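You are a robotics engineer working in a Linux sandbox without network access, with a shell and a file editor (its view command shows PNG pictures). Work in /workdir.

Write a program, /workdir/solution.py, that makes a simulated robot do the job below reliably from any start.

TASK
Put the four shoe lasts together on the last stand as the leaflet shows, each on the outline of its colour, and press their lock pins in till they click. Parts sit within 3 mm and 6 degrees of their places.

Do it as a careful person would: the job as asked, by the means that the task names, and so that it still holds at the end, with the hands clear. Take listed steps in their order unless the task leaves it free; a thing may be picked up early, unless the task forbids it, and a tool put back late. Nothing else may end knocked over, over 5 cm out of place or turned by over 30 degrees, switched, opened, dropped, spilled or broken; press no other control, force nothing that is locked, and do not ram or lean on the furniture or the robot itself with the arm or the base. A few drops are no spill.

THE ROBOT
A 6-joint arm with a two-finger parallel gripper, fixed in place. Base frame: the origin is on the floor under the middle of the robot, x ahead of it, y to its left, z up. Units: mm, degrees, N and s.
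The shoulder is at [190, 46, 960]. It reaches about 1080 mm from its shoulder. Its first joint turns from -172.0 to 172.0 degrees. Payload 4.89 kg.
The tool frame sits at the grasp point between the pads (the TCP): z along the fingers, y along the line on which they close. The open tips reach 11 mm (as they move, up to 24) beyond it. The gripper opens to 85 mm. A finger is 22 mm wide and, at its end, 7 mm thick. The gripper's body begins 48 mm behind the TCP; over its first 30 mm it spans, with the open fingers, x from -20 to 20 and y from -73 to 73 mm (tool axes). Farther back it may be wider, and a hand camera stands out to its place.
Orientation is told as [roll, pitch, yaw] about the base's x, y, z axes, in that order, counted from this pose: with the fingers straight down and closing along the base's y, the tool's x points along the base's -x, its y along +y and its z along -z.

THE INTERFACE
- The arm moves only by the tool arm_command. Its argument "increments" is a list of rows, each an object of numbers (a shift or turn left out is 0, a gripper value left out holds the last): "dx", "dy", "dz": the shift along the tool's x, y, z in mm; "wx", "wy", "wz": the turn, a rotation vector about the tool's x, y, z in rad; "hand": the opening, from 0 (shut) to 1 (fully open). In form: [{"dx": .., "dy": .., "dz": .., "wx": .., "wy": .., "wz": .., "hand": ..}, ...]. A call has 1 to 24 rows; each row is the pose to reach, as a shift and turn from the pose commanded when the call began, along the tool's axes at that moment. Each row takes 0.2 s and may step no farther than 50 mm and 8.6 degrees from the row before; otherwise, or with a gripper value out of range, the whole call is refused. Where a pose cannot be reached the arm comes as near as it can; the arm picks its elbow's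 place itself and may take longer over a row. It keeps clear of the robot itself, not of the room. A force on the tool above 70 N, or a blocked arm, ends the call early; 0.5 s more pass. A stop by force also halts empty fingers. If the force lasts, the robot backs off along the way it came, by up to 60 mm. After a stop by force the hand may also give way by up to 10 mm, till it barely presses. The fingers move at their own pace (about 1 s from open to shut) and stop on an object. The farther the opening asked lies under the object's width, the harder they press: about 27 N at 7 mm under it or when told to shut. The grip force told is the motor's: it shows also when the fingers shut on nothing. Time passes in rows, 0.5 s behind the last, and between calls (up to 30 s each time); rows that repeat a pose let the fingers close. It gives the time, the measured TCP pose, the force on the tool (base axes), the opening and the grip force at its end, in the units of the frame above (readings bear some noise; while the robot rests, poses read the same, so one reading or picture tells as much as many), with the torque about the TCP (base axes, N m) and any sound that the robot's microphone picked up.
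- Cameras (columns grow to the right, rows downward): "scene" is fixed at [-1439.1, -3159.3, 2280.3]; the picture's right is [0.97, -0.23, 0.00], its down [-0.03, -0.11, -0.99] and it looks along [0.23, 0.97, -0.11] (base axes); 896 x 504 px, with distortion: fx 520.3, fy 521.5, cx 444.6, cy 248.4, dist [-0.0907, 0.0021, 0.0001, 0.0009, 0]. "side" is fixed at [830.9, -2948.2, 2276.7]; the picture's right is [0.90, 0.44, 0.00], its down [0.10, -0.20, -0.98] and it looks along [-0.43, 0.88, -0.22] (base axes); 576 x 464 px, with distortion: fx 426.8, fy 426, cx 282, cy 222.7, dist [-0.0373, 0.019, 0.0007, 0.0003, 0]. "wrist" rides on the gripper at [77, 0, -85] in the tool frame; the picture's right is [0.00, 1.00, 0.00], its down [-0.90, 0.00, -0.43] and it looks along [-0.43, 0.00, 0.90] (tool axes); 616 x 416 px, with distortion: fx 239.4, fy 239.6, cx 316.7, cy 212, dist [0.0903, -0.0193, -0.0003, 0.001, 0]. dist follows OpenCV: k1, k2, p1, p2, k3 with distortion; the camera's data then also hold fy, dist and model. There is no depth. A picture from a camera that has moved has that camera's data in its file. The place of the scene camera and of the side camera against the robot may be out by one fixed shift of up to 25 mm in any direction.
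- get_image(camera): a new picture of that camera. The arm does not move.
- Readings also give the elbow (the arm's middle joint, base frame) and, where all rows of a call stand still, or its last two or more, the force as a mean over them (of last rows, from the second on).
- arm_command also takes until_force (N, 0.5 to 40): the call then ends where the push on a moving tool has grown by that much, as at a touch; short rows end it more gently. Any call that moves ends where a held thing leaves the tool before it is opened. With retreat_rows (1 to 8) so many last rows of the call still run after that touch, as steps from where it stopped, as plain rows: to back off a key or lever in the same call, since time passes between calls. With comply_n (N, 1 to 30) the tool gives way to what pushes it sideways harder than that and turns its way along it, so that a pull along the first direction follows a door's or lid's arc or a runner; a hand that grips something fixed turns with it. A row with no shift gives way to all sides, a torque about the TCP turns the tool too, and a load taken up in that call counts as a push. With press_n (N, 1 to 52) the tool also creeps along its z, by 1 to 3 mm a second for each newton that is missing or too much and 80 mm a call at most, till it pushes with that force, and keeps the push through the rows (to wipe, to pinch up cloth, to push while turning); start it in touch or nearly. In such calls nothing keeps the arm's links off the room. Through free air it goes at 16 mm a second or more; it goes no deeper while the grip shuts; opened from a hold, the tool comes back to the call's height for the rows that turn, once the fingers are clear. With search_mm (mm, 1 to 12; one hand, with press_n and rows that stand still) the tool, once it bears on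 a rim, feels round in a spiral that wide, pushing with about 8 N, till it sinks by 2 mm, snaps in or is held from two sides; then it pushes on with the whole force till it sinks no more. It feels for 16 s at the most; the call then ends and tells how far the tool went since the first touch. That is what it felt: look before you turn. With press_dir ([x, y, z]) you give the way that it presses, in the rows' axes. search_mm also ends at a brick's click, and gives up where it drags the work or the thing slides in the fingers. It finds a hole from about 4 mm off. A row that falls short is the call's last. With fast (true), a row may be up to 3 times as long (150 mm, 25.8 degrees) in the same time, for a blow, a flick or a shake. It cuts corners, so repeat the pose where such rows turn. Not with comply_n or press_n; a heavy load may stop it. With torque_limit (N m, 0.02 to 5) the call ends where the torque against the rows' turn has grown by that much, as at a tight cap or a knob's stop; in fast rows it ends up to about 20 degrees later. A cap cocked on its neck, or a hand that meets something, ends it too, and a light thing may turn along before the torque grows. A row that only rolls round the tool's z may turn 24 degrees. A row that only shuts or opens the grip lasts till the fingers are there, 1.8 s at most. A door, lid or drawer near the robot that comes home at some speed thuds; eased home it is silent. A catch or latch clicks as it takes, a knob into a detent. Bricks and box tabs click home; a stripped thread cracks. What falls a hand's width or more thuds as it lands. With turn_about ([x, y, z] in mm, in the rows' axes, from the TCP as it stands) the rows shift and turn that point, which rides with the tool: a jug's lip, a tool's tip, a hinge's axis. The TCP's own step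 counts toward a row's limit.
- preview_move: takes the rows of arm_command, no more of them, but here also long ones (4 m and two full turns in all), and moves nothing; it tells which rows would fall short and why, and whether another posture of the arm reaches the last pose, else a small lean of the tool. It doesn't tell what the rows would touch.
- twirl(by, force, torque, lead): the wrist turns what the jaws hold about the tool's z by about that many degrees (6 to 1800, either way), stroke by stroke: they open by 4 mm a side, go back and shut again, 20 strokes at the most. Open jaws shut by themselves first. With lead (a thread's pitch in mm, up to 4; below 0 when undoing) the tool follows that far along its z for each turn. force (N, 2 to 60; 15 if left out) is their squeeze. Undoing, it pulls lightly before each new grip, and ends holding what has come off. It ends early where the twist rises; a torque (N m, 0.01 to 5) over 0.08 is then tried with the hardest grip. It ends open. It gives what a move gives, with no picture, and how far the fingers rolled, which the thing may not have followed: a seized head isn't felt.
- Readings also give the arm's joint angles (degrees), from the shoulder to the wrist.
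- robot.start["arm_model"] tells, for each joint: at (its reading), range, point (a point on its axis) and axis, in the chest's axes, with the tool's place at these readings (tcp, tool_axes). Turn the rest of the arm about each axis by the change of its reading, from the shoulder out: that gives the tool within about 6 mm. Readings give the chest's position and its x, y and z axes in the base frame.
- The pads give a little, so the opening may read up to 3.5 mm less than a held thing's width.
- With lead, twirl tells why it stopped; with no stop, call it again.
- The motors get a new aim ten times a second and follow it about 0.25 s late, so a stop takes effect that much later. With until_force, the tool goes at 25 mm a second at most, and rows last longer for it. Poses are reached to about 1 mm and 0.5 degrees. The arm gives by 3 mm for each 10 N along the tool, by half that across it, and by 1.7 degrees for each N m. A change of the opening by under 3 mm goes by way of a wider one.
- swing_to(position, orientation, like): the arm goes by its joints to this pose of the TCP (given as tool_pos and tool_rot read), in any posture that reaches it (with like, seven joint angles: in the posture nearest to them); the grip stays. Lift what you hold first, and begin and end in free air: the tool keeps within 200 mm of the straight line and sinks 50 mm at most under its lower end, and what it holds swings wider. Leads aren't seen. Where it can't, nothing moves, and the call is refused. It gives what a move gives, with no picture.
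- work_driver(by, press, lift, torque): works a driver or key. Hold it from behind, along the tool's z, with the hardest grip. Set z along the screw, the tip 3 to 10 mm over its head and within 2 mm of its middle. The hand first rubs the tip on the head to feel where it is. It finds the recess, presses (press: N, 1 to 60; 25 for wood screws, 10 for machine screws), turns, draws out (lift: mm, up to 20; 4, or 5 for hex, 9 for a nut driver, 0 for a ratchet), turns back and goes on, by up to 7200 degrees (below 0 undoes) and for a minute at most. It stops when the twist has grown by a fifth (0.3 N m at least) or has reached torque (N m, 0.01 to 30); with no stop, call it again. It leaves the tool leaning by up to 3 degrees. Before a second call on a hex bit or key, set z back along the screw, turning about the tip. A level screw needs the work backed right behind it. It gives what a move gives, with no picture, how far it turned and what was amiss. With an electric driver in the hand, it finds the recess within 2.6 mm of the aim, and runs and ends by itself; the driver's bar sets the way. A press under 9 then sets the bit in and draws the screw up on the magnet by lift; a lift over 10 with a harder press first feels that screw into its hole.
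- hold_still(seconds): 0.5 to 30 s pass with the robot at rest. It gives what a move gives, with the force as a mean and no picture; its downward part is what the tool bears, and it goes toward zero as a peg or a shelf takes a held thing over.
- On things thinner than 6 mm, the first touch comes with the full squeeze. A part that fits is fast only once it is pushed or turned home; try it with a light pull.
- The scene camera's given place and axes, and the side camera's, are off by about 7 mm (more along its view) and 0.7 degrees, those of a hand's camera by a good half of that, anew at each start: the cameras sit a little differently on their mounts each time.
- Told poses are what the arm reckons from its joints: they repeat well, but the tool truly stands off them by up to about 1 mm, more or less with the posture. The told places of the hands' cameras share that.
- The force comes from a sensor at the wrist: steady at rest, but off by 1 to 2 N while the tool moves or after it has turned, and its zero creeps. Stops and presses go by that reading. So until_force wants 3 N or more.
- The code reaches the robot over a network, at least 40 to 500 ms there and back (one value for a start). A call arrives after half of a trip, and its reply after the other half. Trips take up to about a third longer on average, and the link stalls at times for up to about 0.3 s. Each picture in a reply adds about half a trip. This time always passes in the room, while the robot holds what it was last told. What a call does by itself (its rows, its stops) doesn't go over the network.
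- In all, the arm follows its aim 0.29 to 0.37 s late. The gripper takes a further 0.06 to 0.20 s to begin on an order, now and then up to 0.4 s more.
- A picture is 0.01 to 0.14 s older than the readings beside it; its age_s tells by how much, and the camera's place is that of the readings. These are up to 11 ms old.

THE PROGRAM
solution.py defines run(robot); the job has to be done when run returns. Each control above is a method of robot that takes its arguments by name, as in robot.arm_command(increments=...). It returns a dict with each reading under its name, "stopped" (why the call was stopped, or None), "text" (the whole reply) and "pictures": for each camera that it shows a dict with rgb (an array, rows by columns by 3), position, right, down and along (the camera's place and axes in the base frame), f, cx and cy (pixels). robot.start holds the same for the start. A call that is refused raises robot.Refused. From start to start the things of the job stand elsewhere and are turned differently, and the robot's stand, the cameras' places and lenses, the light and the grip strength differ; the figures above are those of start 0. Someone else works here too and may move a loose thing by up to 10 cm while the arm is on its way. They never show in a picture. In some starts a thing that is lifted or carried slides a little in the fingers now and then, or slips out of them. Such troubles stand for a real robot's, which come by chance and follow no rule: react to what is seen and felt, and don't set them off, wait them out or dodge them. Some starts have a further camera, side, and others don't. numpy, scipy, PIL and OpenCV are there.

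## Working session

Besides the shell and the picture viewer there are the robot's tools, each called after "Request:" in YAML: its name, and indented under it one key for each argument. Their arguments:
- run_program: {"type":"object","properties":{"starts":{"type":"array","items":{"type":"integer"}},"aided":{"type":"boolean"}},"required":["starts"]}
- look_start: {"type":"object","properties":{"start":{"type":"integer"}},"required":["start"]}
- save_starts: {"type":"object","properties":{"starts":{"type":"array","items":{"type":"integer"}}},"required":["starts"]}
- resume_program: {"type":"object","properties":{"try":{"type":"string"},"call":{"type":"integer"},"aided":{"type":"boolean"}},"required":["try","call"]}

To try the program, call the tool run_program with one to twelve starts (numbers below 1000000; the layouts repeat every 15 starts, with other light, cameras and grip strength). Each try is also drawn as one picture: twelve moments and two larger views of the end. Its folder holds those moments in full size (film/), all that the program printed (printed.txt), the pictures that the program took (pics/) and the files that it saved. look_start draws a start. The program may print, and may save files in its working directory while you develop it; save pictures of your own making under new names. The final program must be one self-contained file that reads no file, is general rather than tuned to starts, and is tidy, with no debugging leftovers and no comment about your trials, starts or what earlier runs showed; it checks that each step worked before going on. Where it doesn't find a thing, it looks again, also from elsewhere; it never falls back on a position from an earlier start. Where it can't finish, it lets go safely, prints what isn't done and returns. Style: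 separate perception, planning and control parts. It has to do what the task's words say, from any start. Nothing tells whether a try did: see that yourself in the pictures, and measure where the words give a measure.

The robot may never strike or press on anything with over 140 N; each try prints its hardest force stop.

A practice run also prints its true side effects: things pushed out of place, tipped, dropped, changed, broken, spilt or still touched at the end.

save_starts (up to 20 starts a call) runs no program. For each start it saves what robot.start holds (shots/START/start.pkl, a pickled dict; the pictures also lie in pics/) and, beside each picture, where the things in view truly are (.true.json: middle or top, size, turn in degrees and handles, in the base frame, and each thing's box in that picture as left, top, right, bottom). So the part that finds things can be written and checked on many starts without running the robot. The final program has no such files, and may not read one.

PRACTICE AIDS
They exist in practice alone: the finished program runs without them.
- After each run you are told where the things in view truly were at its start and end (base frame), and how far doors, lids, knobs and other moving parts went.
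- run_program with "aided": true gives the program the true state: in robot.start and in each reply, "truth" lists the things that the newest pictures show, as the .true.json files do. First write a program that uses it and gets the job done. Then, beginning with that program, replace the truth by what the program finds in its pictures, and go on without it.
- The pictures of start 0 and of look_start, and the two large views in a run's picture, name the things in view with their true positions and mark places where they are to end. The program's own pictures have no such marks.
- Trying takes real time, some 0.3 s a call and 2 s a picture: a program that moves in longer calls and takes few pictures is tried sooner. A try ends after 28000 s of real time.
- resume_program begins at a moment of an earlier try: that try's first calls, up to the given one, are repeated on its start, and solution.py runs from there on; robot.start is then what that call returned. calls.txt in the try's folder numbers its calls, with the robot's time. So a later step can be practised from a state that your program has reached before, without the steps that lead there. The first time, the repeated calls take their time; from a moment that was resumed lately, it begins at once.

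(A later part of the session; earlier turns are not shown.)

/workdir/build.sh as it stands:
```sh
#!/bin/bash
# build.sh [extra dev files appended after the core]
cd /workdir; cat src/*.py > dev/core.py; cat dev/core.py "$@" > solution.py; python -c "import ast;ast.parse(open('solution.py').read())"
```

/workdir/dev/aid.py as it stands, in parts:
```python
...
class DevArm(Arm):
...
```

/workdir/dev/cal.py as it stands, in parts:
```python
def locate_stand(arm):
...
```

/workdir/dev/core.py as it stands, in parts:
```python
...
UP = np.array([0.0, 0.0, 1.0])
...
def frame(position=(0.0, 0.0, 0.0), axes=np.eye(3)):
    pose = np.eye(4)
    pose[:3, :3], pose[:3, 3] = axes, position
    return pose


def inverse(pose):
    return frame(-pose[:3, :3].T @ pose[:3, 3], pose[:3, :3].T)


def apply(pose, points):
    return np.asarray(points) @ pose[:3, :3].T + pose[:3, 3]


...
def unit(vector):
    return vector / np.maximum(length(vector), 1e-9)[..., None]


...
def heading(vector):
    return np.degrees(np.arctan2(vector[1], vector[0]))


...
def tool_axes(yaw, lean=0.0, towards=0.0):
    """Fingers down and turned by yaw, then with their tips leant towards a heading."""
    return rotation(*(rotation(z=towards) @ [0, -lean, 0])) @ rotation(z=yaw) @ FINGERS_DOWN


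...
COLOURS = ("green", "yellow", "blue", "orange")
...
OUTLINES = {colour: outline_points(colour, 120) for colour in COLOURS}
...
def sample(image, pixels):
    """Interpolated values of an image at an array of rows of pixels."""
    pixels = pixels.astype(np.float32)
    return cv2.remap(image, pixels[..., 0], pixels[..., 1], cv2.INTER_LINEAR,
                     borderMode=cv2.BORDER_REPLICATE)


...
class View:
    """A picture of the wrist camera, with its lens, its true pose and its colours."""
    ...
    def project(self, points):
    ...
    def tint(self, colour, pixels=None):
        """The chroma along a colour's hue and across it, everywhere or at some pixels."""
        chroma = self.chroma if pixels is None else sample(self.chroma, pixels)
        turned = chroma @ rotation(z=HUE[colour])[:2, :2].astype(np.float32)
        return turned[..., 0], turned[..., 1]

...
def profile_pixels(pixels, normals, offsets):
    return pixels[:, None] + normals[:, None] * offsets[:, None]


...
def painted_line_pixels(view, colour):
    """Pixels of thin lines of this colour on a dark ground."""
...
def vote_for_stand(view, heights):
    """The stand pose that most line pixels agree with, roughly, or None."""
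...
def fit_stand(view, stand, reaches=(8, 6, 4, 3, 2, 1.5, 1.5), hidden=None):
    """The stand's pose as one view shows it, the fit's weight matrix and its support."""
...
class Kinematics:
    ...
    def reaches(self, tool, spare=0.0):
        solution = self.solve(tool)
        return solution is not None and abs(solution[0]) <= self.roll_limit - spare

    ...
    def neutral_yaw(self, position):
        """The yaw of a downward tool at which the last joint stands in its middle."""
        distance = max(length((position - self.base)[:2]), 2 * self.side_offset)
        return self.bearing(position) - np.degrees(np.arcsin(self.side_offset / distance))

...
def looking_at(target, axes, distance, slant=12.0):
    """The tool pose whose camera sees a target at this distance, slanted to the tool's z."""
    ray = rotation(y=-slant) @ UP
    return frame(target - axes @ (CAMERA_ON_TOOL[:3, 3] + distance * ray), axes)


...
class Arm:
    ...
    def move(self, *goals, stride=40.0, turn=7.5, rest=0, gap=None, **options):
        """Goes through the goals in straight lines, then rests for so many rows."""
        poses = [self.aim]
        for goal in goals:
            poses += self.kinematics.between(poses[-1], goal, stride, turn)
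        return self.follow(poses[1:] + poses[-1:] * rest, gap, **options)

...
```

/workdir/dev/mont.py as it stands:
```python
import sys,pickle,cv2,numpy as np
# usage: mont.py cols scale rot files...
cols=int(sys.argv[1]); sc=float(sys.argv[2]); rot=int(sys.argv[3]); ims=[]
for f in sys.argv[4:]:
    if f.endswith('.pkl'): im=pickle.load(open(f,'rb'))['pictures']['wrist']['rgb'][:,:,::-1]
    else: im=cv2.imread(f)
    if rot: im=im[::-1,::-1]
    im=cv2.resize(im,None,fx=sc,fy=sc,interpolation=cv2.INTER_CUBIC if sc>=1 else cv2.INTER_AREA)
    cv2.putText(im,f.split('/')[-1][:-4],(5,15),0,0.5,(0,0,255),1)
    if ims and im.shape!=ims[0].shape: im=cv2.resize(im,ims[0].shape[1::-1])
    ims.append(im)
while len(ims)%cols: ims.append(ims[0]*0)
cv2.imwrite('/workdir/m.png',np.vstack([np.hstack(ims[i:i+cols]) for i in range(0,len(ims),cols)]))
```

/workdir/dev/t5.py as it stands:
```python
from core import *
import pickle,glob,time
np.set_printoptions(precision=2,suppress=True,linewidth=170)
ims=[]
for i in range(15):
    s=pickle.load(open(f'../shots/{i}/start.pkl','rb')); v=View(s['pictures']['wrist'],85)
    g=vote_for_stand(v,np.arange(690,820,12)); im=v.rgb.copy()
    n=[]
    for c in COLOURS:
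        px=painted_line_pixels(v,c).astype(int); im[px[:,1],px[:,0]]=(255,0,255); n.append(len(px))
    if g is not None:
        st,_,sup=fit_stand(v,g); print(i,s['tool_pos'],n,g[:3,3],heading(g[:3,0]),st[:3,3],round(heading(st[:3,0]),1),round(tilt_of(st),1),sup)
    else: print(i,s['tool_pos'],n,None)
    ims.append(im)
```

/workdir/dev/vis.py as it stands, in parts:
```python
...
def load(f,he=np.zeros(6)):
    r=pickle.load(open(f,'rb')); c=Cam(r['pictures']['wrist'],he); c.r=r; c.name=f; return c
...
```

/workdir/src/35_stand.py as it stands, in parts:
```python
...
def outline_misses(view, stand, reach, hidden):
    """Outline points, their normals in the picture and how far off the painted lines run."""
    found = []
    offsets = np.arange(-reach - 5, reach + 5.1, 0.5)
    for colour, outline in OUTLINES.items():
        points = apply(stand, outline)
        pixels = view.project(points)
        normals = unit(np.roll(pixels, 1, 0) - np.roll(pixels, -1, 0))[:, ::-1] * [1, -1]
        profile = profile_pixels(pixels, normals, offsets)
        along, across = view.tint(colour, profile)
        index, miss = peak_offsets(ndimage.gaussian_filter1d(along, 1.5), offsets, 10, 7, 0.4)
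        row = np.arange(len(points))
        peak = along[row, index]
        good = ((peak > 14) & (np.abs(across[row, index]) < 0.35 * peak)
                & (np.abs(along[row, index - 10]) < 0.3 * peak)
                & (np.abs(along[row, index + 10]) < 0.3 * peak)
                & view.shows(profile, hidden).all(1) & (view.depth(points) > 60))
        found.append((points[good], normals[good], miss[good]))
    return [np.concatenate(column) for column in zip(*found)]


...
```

```bash
cd /workdir && cat > dev/e6.py <<'E'

def run(robot):
    arm = DevArm(robot); kin = arm.kinematics
    stand = locate_stand(arm); facing = heading(-stand[:3, 0])
    things = {}
    def look(n):
        arm.look(n)
        for t in arm.truth: things[t['name'], tuple(t.get('centre', ()))] = t
    for y, yaw in ((230, -90), (430, -90), (600, -90), (380, 0), (-380, 0), (-430, 90), (-230, 90)):
        pose = looking_at(apply(stand, (20, y, -12)), tool_axes(facing + yaw, 8, facing + yaw), 380)
        if not kin.reaches(pose): print('skip', y, yaw); continue
        arm.move(pose, rest=1); look('survey')
    for y in (-60, 60):
        pose = looking_at(apply(stand, (-190, y, 110)), tool_axes(facing, 35, facing), 330)
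        if kin.reaches(pose): arm.move(pose, rest=1); look('leaflet')
    pins = [t for t in things.values() if t['name'] == 'lock pin']
    for t in pins:
        c = np.array(t['centre'])
        if apply(inverse(stand), c)[0] < -60: continue
        pose = frame(c + UP * 110, tool_axes(kin.neutral_yaw(c) + (c[0] * 7) % 160 - 80))
        if kin.reaches(pose):
            arm.move(frame((*arm.aim[:2, 3], 1040), arm.aim[:3, :3]), frame((*c[:2], 1040), pose[:3, :3]), pose, rest=1); look('pin')
    pickle.dump(list(things.values()), open('things.pk', 'wb'))
E
./build.sh dev/aid.py dev/cal.py dev/e6.py
```

```text
(no output)
```

Request:
run_program:
  starts: [45,46,47,48]
  aided: true

```text
start 45: the program ran to its end; ended at 62 s after 38 calls; force stops 0; side effects: none; picture: runs/009_start45/film.png
truly, at the start (base frame, mm): green last heel middle [884.0, 290.0, 774.0], turned 178.0 degrees; green last forepart middle [594.0, -535.0, 751.0], turned 121.0 degrees; green instep block middle [805.0, 155.0, 763.0], turned -59.0 degrees; yellow last heel middle [799.0, -341.0, 774.0], turned 138.0 degrees; yellow last forepart middle [681.0, 216.0, 751.0], turned -90.0 degrees; yellow instep block middle [519.0, -346.0, 763.0], turned -148.0 degrees; blue last heel middle [510.0, 345.0, 774.0], turned 143.0 degrees; blue last forepart middle [739.0, -486.0, 751.0], turned -19.0 degrees; blue instep block middle [777.0, 247.0, 763.0], turned -16.0 degrees; orange last heel middle [604.0, -350.0, 774.0], turned 100.0 degrees; orange last forepart middle [535.0, 168.0, 751.0], turned -173.0 degrees; orange instep block middle [919.0, -505.0, 763.0], turned -118.0 degrees; lock pin middle [819.0, -49.0, 755.0], turned -109.0 degrees;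 lock pin middle [693.0, -274.0, 755.0], turned -80.0 degrees; lock pin middle [801.0, -168.0, 755.0], turned 163.0 degrees; lock pin middle [574.0, -435.0, 755.0], turned -104.0 degrees
truly, at the end (base frame, mm): green last heel middle [884.0, 290.0, 774.0], turned 178.0 degrees; green last forepart middle [594.0, -535.0, 751.0], turned 121.0 degrees; green instep block middle [805.0, 155.0, 763.0], turned -59.0 degrees; yellow last heel middle [799.0, -341.0, 774.0], turned 138.0 degrees; yellow last forepart middle [681.0, 216.0, 751.0], turned -90.0 degrees; yellow instep block middle [519.0, -346.0, 763.0], turned -148.0 degrees; blue last heel middle [510.0, 345.0, 774.0], turned 143.0 degrees; blue last forepart middle [739.0, -486.0, 751.0], turned -19.0 degrees; orange last heel middle [604.0, -350.0, 774.0], turned 100.0 degrees; orange last forepart middle [535.0, 168.0, 751.0], turned -173.0 degrees; orange instep block middle [919.0, -505.0, 763.0], turned -118.0 degrees; lock pin middle [574.0, -435.0, 755.0], turned -104.0 degrees; filter hood middle [625.0, -720.0, 751.0], turned 0.0 degrees; pin block middle [520.0, -85.0, 749.0], turned -90.0 degrees; lamp module middle [645.0, -800.0, 751.0], turned 90.0 degrees
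first -12 [712.7  -83.87 748.75] 179.9937078682038
mount [-2.25  0.37 -1.76] [-0.45  0.01  0.15] stand [714.48 -86.18 751.71] 179.83883304936822 [-0.01 -0.03]
skip 600 -90

start 46: the program ran to its end; ended at 88 s after 43 calls; force stops 0; side effects: none; picture: runs/009_start46/film.png
truly, at the start (base frame, mm): green last heel middle [592.0, 276.0, 774.0], turned 151.0 degrees; green last forepart middle [369.0, -461.0, 751.0], turned 109.0 degrees; green instep block middle [734.0, 365.0, 763.0], turned 159.0 degrees; yellow last heel middle [684.0, -214.0, 774.0], turned 155.0 degrees; yellow last forepart middle [432.0, 152.0, 751.0], turned 133.0 degrees; yellow instep block middle [544.0, -372.0, 763.0], turned -176.0 degrees; blue last heel middle [678.0, -92.0, 774.0], turned -153.0 degrees; blue last forepart middle [486.0, -477.0, 751.0], turned 19.0 degrees; blue instep block middle [453.0, 298.0, 763.0], turned -118.0 degrees; orange last heel middle [841.0, -358.0, 774.0], turned 149.0 degrees; orange last forepart middle [584.0, 158.0, 751.0], turned -77.0 degrees; orange instep block middle [549.0, -616.0, 763.0], turned -11.0 degrees; lock pin middle [344.0, -375.0, 755.0], turned -5.0 degrees; lock pin middle [420.0, -228.0, 755.0], turned 26.0 degrees; lock pin middle [317.0, -116.0, 755.0], turned -33.0 degrees; lock pin middle [582.0, -437.0, 755.0], turned 8.0 degrees
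truly, at the end (base frame, mm): green last heel middle [592.0, 276.0, 774.0], turned 151.0 degrees; green last forepart middle [369.0, -461.0, 751.0], turned 109.0 degrees; green instep block middle [734.0, 365.0, 763.0], turned 159.0 degrees; yellow last heel middle [684.0, -214.0, 774.0], turned 155.0 degrees; yellow last forepart middle [432.0, 152.0, 751.0], turned 133.0 degrees; yellow instep block middle [544.0, -372.0, 763.0], turned -176.0 degrees; blue last heel middle [678.0, -92.0, 774.0], turned -153.0 degrees; blue last forepart middle [486.0, -477.0, 751.0], turned 19.0 degrees; blue instep block middle [453.0, 298.0, 763.0], turned -118.0 degrees; orange last heel middle [841.0, -358.0, 774.0], turned 149.0 degrees; orange last forepart middle [584.0, 158.0, 751.0], turned -77.0 degrees; orange instep block middle [549.0, -616.0, 763.0], turned -11.0 degrees; lock pin middle [344.0, -375.0, 755.0], turned -5.0 degrees; lock pin middle [420.0, -228.0, 755.0], turned 26.0 degrees; lock pin middle [317.0, -116.0, 755.0], turned -33.0 degrees; lock pin middle [582.0, -437.0, 755.0], turned 8.0 degrees
first -12 [ 567.49 -138.95  747.7 ] 179.5894399444268
mount [ 3.22  0.07 -6.07] [ 0.1   0.22 -0.19] stand [ 564.43 -134.54  752.62] 179.8562143342242 [-0.01 -0.06]

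start 47: the program ran to its end; ended at 80 s after 45 calls; force stops 0; side effects: none; picture: runs/009_start47/film.png
truly, at the start (base frame, mm): green last heel middle [885.0, -8.0, 774.0], turned -32.0 degrees; green last forepart middle [620.0, -388.0, 751.0], turned -9.0 degrees; green instep block middle [583.0, 297.0, 763.0], turned 159.0 degrees; yellow last heel middle [740.0, -374.0, 774.0], turned 165.0 degrees; yellow last forepart middle [973.0, 200.0, 751.0], turned -76.0 degrees; yellow instep block middle [875.0, -203.0, 763.0], turned 106.0 degrees; blue last heel middle [818.0, 225.0, 774.0], turned 72.0 degrees; blue last forepart middle [570.0, -539.0, 751.0], turned 151.0 degrees; blue instep block middle [704.0, 264.0, 763.0], turned 77.0 degrees; orange last heel middle [850.0, -118.0, 774.0], turned 13.0 degrees; orange last forepart middle [627.0, 104.0, 751.0], turned -16.0 degrees; orange instep block middle [724.0, -635.0, 763.0], turned -67.0 degrees; lock pin middle [801.0, 95.0, 755.0], turned -49.0 degrees; lock pin middle [523.0, -453.0, 755.0], turned 134.0 degrees; lock pin middle [520.0, -164.0, 755.0], turned -179.0 degrees; lock pin middle [671.0, -327.0, 755.0], turned -173.0 degrees
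truly, at the end (base frame, mm): green last forepart middle [620.0, -388.0, 751.0], turned -9.0 degrees; green instep block middle [583.0, 297.0, 763.0], turned 159.0 degrees; yellow last heel middle [740.0, -374.0, 774.0], turned 165.0 degrees; yellow instep block middle [875.0, -203.0, 763.0], turned 106.0 degrees; blue last heel middle [818.0, 225.0, 774.0], turned 72.0 degrees; blue last forepart middle [570.0, -539.0, 751.0], turned 151.0 degrees; blue instep block middle [704.0, 264.0, 763.0], turned 77.0 degrees; orange last heel middle [850.0, -118.0, 774.0], turned 13.0 degrees; orange last forepart middle [627.0, 104.0, 751.0], turned -16.0 degrees; orange instep block middle [724.0, -635.0, 763.0], turned -67.0 degrees; lock pin middle [801.0, 95.0, 755.0], turned -49.0 degrees; lock pin middle [523.0, -453.0, 755.0], turned 134.0 degrees; lock pin middle [520.0, -164.0, 755.0], turned -179.0 degrees; lock pin middle [671.0, -327.0, 755.0], turned -173.0 degrees; pin block middle [570.0, -135.0, 749.0], turned -90.0 degrees; last leaflet middle [1053.0, -138.0, 873.0], turned -95.0 degrees
first -45 [ 768.77 -141.58  743.57] 179.62725233370767
mount [-1.72 -0.29 -8.05] [ 0.03  0.45 -0.06] stand [ 764.42 -135.51  752.34] 179.90044232105973 [0.02 0.04]
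skip 600 -90

start 48: the program ran to its end; ended at 70 s after 42 calls; force stops 0; side effects: none; picture: runs/009_start48/film.png
truly, at the start (base frame, mm): green last heel middle [768.0, 50.0, 774.0], turned 12.0 degrees; green last forepart middle [339.0, -637.0, 751.0], turned -87.0 degrees; green instep block middle [864.0, -111.0, 763.0], turned -65.0 degrees; yellow last heel middle [536.0, -741.0, 774.0], turned -130.0 degrees; yellow last forepart middle [588.0, -59.0, 751.0], turned -148.0 degrees; yellow instep block middle [578.0, -661.0, 763.0], turned 150.0 degrees; blue last heel middle [895.0, -2.0, 774.0], turned -177.0 degrees; blue last forepart middle [278.0, -476.0, 751.0], turned 54.0 degrees; blue instep block middle [991.0, -122.0, 763.0], turned 52.0 degrees; orange last heel middle [438.0, -579.0, 774.0], turned -95.0 degrees; orange last forepart middle [734.0, -130.0, 751.0], turned -69.0 degrees; orange instep block middle [214.0, -684.0, 763.0], turned -127.0 degrees; lock pin middle [309.0, -334.0, 755.0], turned 50.0 degrees; lock pin middle [388.0, -196.0, 755.0], turned -37.0 degrees; lock pin middle [331.0, -398.0, 755.0], turned 36.0 degrees; lock pin middle [495.0, -232.0, 755.0], turned -8.0 degrees
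truly, at the end (base frame, mm): green last heel middle [768.0, 50.0, 774.0], turned 12.0 degrees; green last forepart middle [339.0, -637.0, 751.0], turned -87.0 degrees; green instep block middle [864.0, -111.0, 763.0], turned -65.0 degrees; yellow last heel middle [536.0, -741.0, 774.0], turned -130.0 degrees; yellow last forepart middle [588.0, -59.0, 751.0], turned -148.0 degrees; yellow instep block middle [578.0, -661.0, 763.0], turned 150.0 degrees; blue last heel middle [895.0, -2.0, 774.0], turned -177.0 degrees; blue last forepart middle [278.0, -476.0, 751.0], turned 54.0 degrees; blue instep block middle [991.0, -122.0, 763.0], turned 52.0 degrees; orange last heel middle [438.0, -579.0, 774.0], turned -95.0 degrees; orange last forepart middle [734.0, -130.0, 751.0], turned -69.0 degrees; orange instep block middle [214.0, -684.0, 763.0], turned -127.0 degrees; lock pin middle [388.0, -196.0, 755.0], turned -37.0 degrees; lock pin middle [331.0, -398.0, 755.0], turned 36.0 degrees; lock pin middle [495.0, -232.0, 755.0], turned -8.0 degrees; pin block middle [449.0, -216.0, 749.0], turned -135.0 degrees
first -12 [ 586.08 -344.91  744.65] 134.86883376473796
mount [-6.99  2.44 -5.58] [-0.44 -0.15 -0.18] stand [ 586.36 -353.31  752.62] 134.92137187736787 [-0.01  0.04]
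```

```bash
cd /workdir; python dev/mont.py 4 0.75 0 $(ls runs/009_start47/*.pkl | head -20); python - <<'E'
import pickle,glob
for f in sorted(glob.glob('runs/009*/things.pk')):
    for t in pickle.load(open(f,'rb')):
        if 'last heel' in t['name'] or 'forepart' in t['name'] or 'instep' in t['name'] or t['name']=='lock pin': continue
        print(f[5:16],{a:b for a,b in t.items() if a!='box'})
E
```

```text
009_start45 {'name': 'pin block', 'centre': [520.0, -85.0, 749.0], 'size': [220.0, 40.0, 18.0], 'yaw': -90.0, 'tilt': 0, 'foot_top_z': [740.0, 758.0]}
009_start45 {'name': 'filter hood', 'centre': [625.0, -720.0, 751.0], 'size': [226.0, 50.0, 22.0], 'yaw': 0.0, 'tilt': 0, 'foot_top_z': [740.0, 762.0]}
009_start45 {'name': 'lamp module', 'centre': [645.0, -800.0, 751.0], 'size': [31.0, 31.0, 22.0], 'yaw': 90.0, 'tilt': 0, 'foot_top_z': [740.0, 762.0]}
009_start45 {'name': 'last leaflet', 'centre': [997.0, -86.0, 873.0], 'size': [420.0, 193.0, 265.0], 'yaw': -100.0, 'tilt': 0, 'foot_top_z': [740.0, 1005.0]}
009_start48 {'name': 'pin block', 'centre': [449.0, -216.0, 749.0], 'size': [220.0, 40.0, 18.0], 'yaw': -135.0, 'tilt': 0, 'foot_top_z': [740.0, 758.0]}
009_start48 {'name': 'last leaflet', 'centre': [800.0, -457.0, 873.0], 'size': [420.0, 193.0, 265.0], 'yaw': -137.0, 'tilt': 0, 'foot_top_z': [740.0, 1005.0]}
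009_start48 {'name': 'filter hood', 'centre': [74.0, -739.0, 751.0], 'size': [226.0, 50.0, 22.0], 'yaw': -45.0, 'tilt': 0, 'foot_top_z': [740.0, 762.0]}
009_start48 {'name': 'lamp module', 'centre': [32.0, -810.0, 751.0], 'size': [31.0, 31.0, 22.0], 'yaw': 45.0, 'tilt': 0, 'foot_top_z': [740.0, 762.0]}
009_start48 {'name': 'lamp module', 'centre': [-73.0, -893.0, 789.0], 'size': [31.0, 31.0, 22.0], 'yaw': -135.0, 'tilt': 0, 'foot_top_z': [778.0, 800.0]}
009_start48 {'name': 'lamp housing', 'centre': [-110.0, -930.0, 782.0], 'size': [230.0, 80.0, 85.0], 'yaw': -135.0, 'tilt': 0, 'foot_top_z': [740.0, 825.0]}
```

View /workdir/m.png

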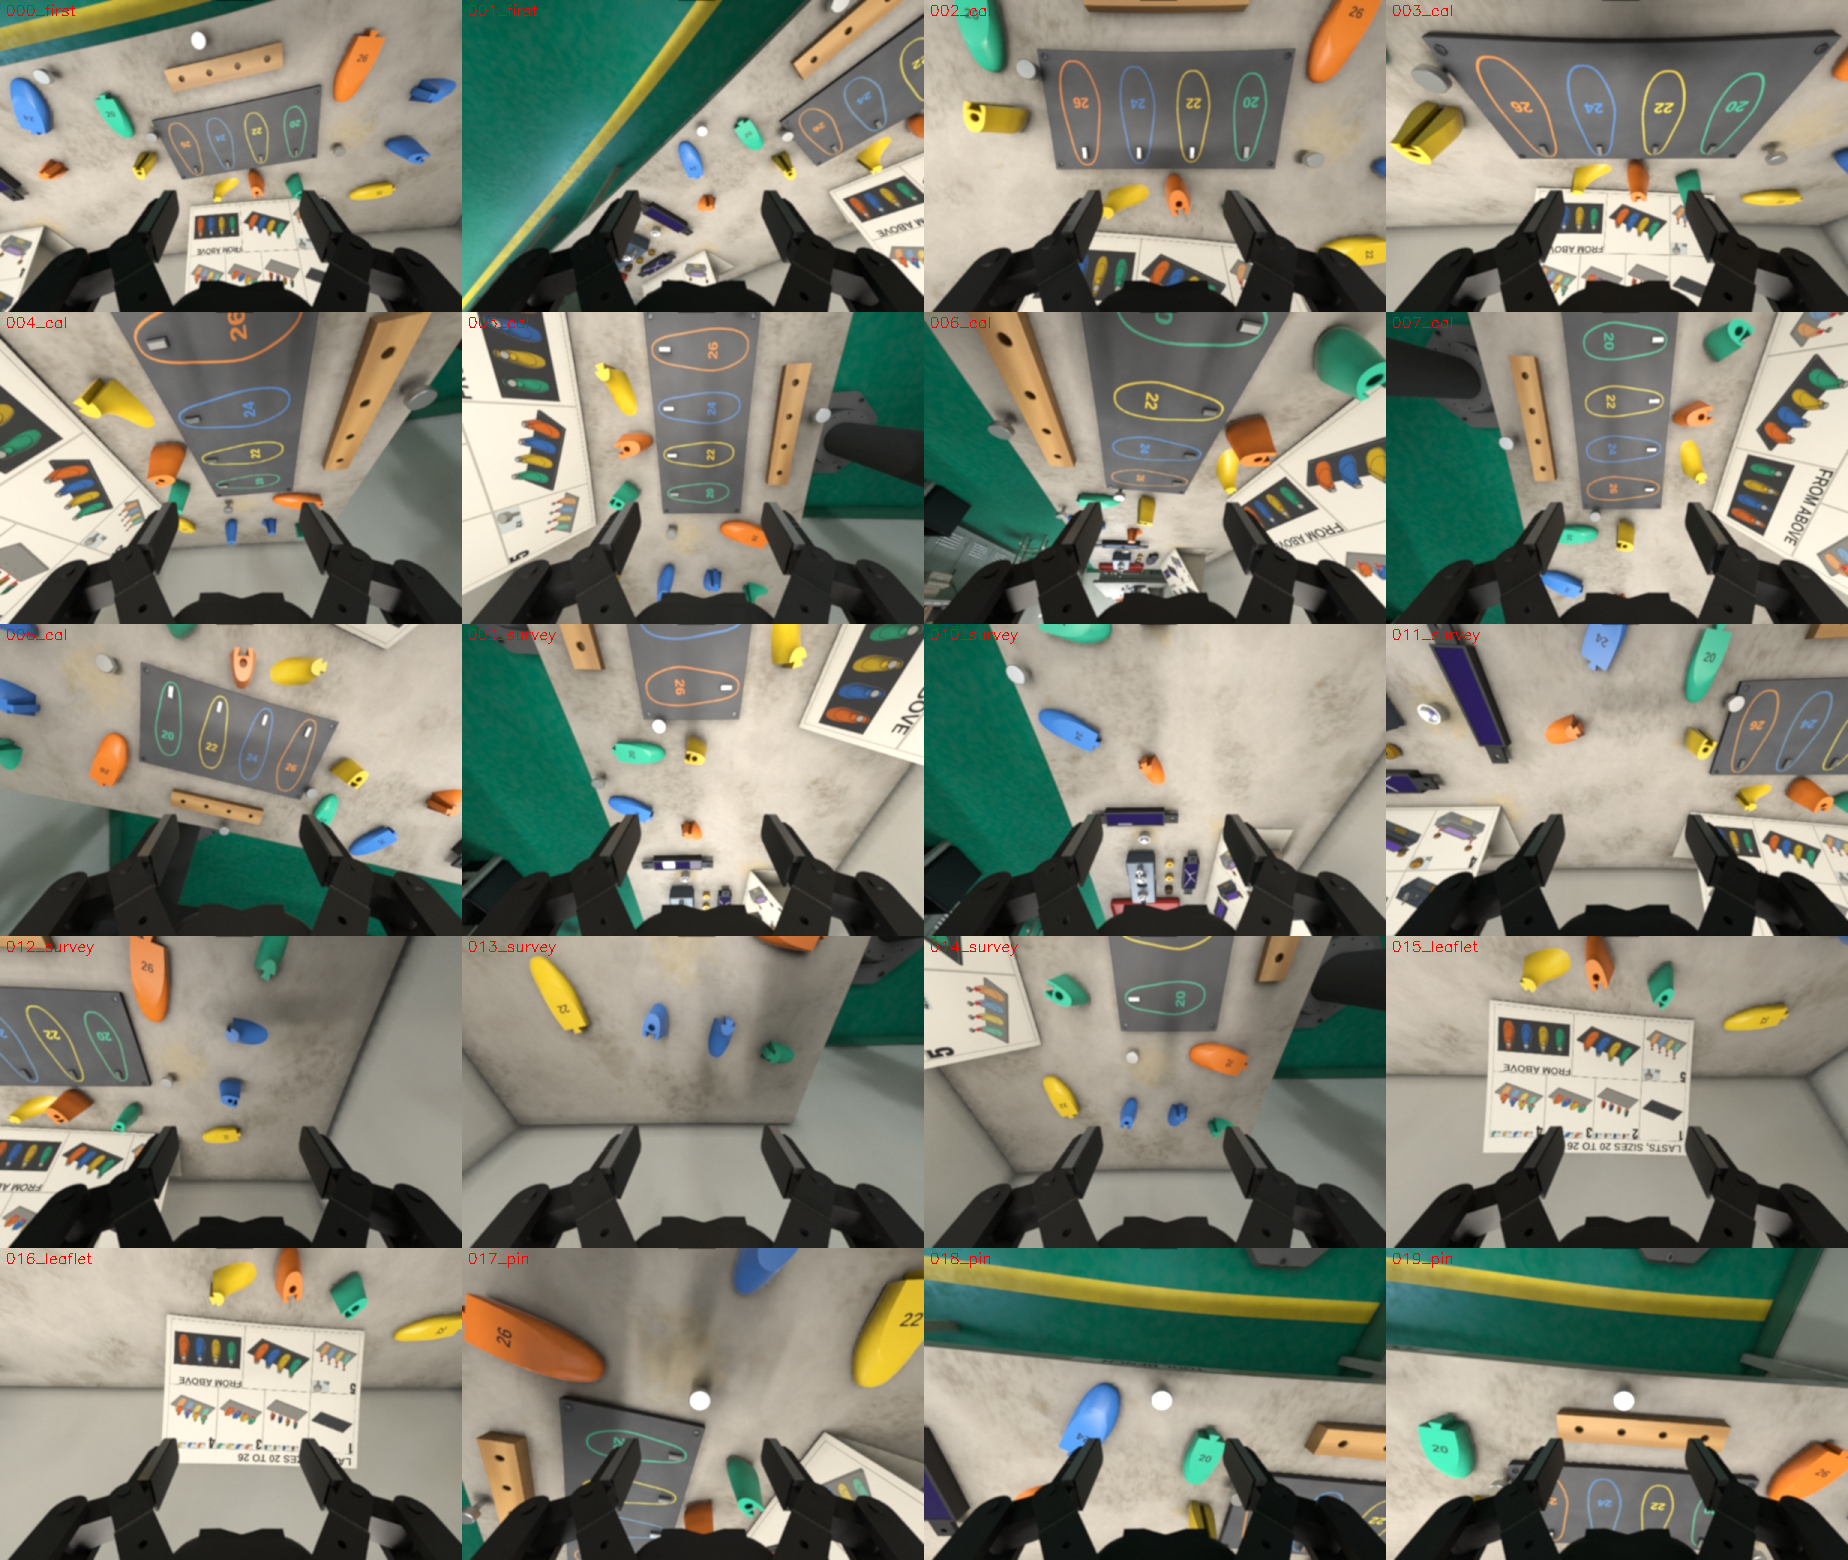

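```bash
cd /workdir/dev && cat > t6.py <<'E'
from core import *
import pickle,glob,time
np.set_printoptions(precision=1,suppress=True,linewidth=170)
r=pickle.load(open('../runs/009_start47/000_first.pkl','rb')); v=View(r['pictures']['wrist'],85)
g=vote_for_stand(v,np.arange(690,820,12)); st,_,sup=fit_stand(v,g); print(g[:3,3],st[:3,3],sup,[len(painted_line_pixels(v,c)) for c in COLOURS])
offsets=np.arange(-7,7.1,1)
for colour,outline in OUTLINES.items():
    px=v.project(apply(st,outline)); n=unit(np.roll(px, 1, 0) - np.roll(px, -1, 0))[:, ::-1] * [1, -1]
    pr=profile_pixels(px,n,offsets); a,c=v.tint(colour,pr)
    print(colour,np.median(a,0),'\n',np.median(c,0),'\n',np.median(sample(v.grey,pr),0))
E
python t6.py
```

```text
[ 763.8 -141.1  750. ] [ 768.9 -138.7  746.1] 155 [318, 411, 216, 304]
green [ 4.7  4.8  5.   6.5 10.8 19.7 30.6 35.7 30.6 19.5 10.7  6.6  5.2  5.1  5. ] 
 [9.  9.1 9.1 8.6 7.7 6.4 5.7 5.7 6.  6.5 7.9 9.1 9.5 9.6 9.6] 
 [105.3 105.5 105.4 104.9 105.4 111.7 127.8 136.7 128.7 113.7 106.1 104.9 105.6 106.  105.9]
yellow [-10.9 -10.8 -10.5  -8.4  -1.2  11.3  24.6  30.   23.3   9.2  -3.   -9.3 -11.4 -11.8 -11.7] 
 [1.8 1.6 1.5 1.6 2.  2.8 4.1 4.6 4.  3.  2.  1.6 1.5 1.6 1.5] 
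 [118.9 118.  117.7 116.7 116.9 125.8 146.1 156.4 145.2 125.1 115.5 115.5 116.2 116.4 116.6]
blue [12.2 12.2 12.2 13.  16.3 23.7 33.1 37.6 32.8 23.4 16.2 13.  12.2 12.  11.8] 
 [2.  2.  2.  1.8 1.4 0.9 0.4 0.2 0.5 1.  1.5 1.8 1.9 1.9 1.9] 
 [123.  121.5 121.4 120.6 121.6 128.  140.3 147.  140.2 127.5 121.9 121.1 120.7 120.1 120.4]
orange [-11.8 -11.8 -11.6  -9.6  -3.7   7.6  20.   25.7  20.1   7.5  -4.2  -9.9 -11.6 -11.9 -12. ] 
 [-4.  -4.1 -4.2 -3.9 -2.9 -1.1  0.8  1.6  0.7 -1.3 -3.  -3.9 -4.2 -4.2 -4.2] 
 [117.6 117.3 117.  117.  116.5 123.1 137.7 146.1 137.3 122.1 115.9 116.1 116.6 116.4 116.5]
```

```bash
cd /workdir && python - <<'E'
s=open('src/35_stand.py').read()
s=s.replace('''        along, across = view.tint(colour, profile)
        index''','''        along, across = view.tint(colour, profile)
        along = along - np.percentile(along, 25, axis=1, keepdims=True)
        across = across - np.median(across, axis=1, keepdims=True)
        index''')
open('src/35_stand.py','w').write(s)
E
./build.sh; cd dev; python t6.py | head -1; python t5.py | awk '{print $NF}' | xargs; cd ..; ./build.sh dev/aid.py dev/cal.py dev/e6.py
```

```text
[ 763.8 -141.1  750. ] [ 768.9 -138.7  746.1] 473 [318, 411, 216, 304]
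195 478 307 467 197 151 74 180 447 278 235 333 479 None 368
```

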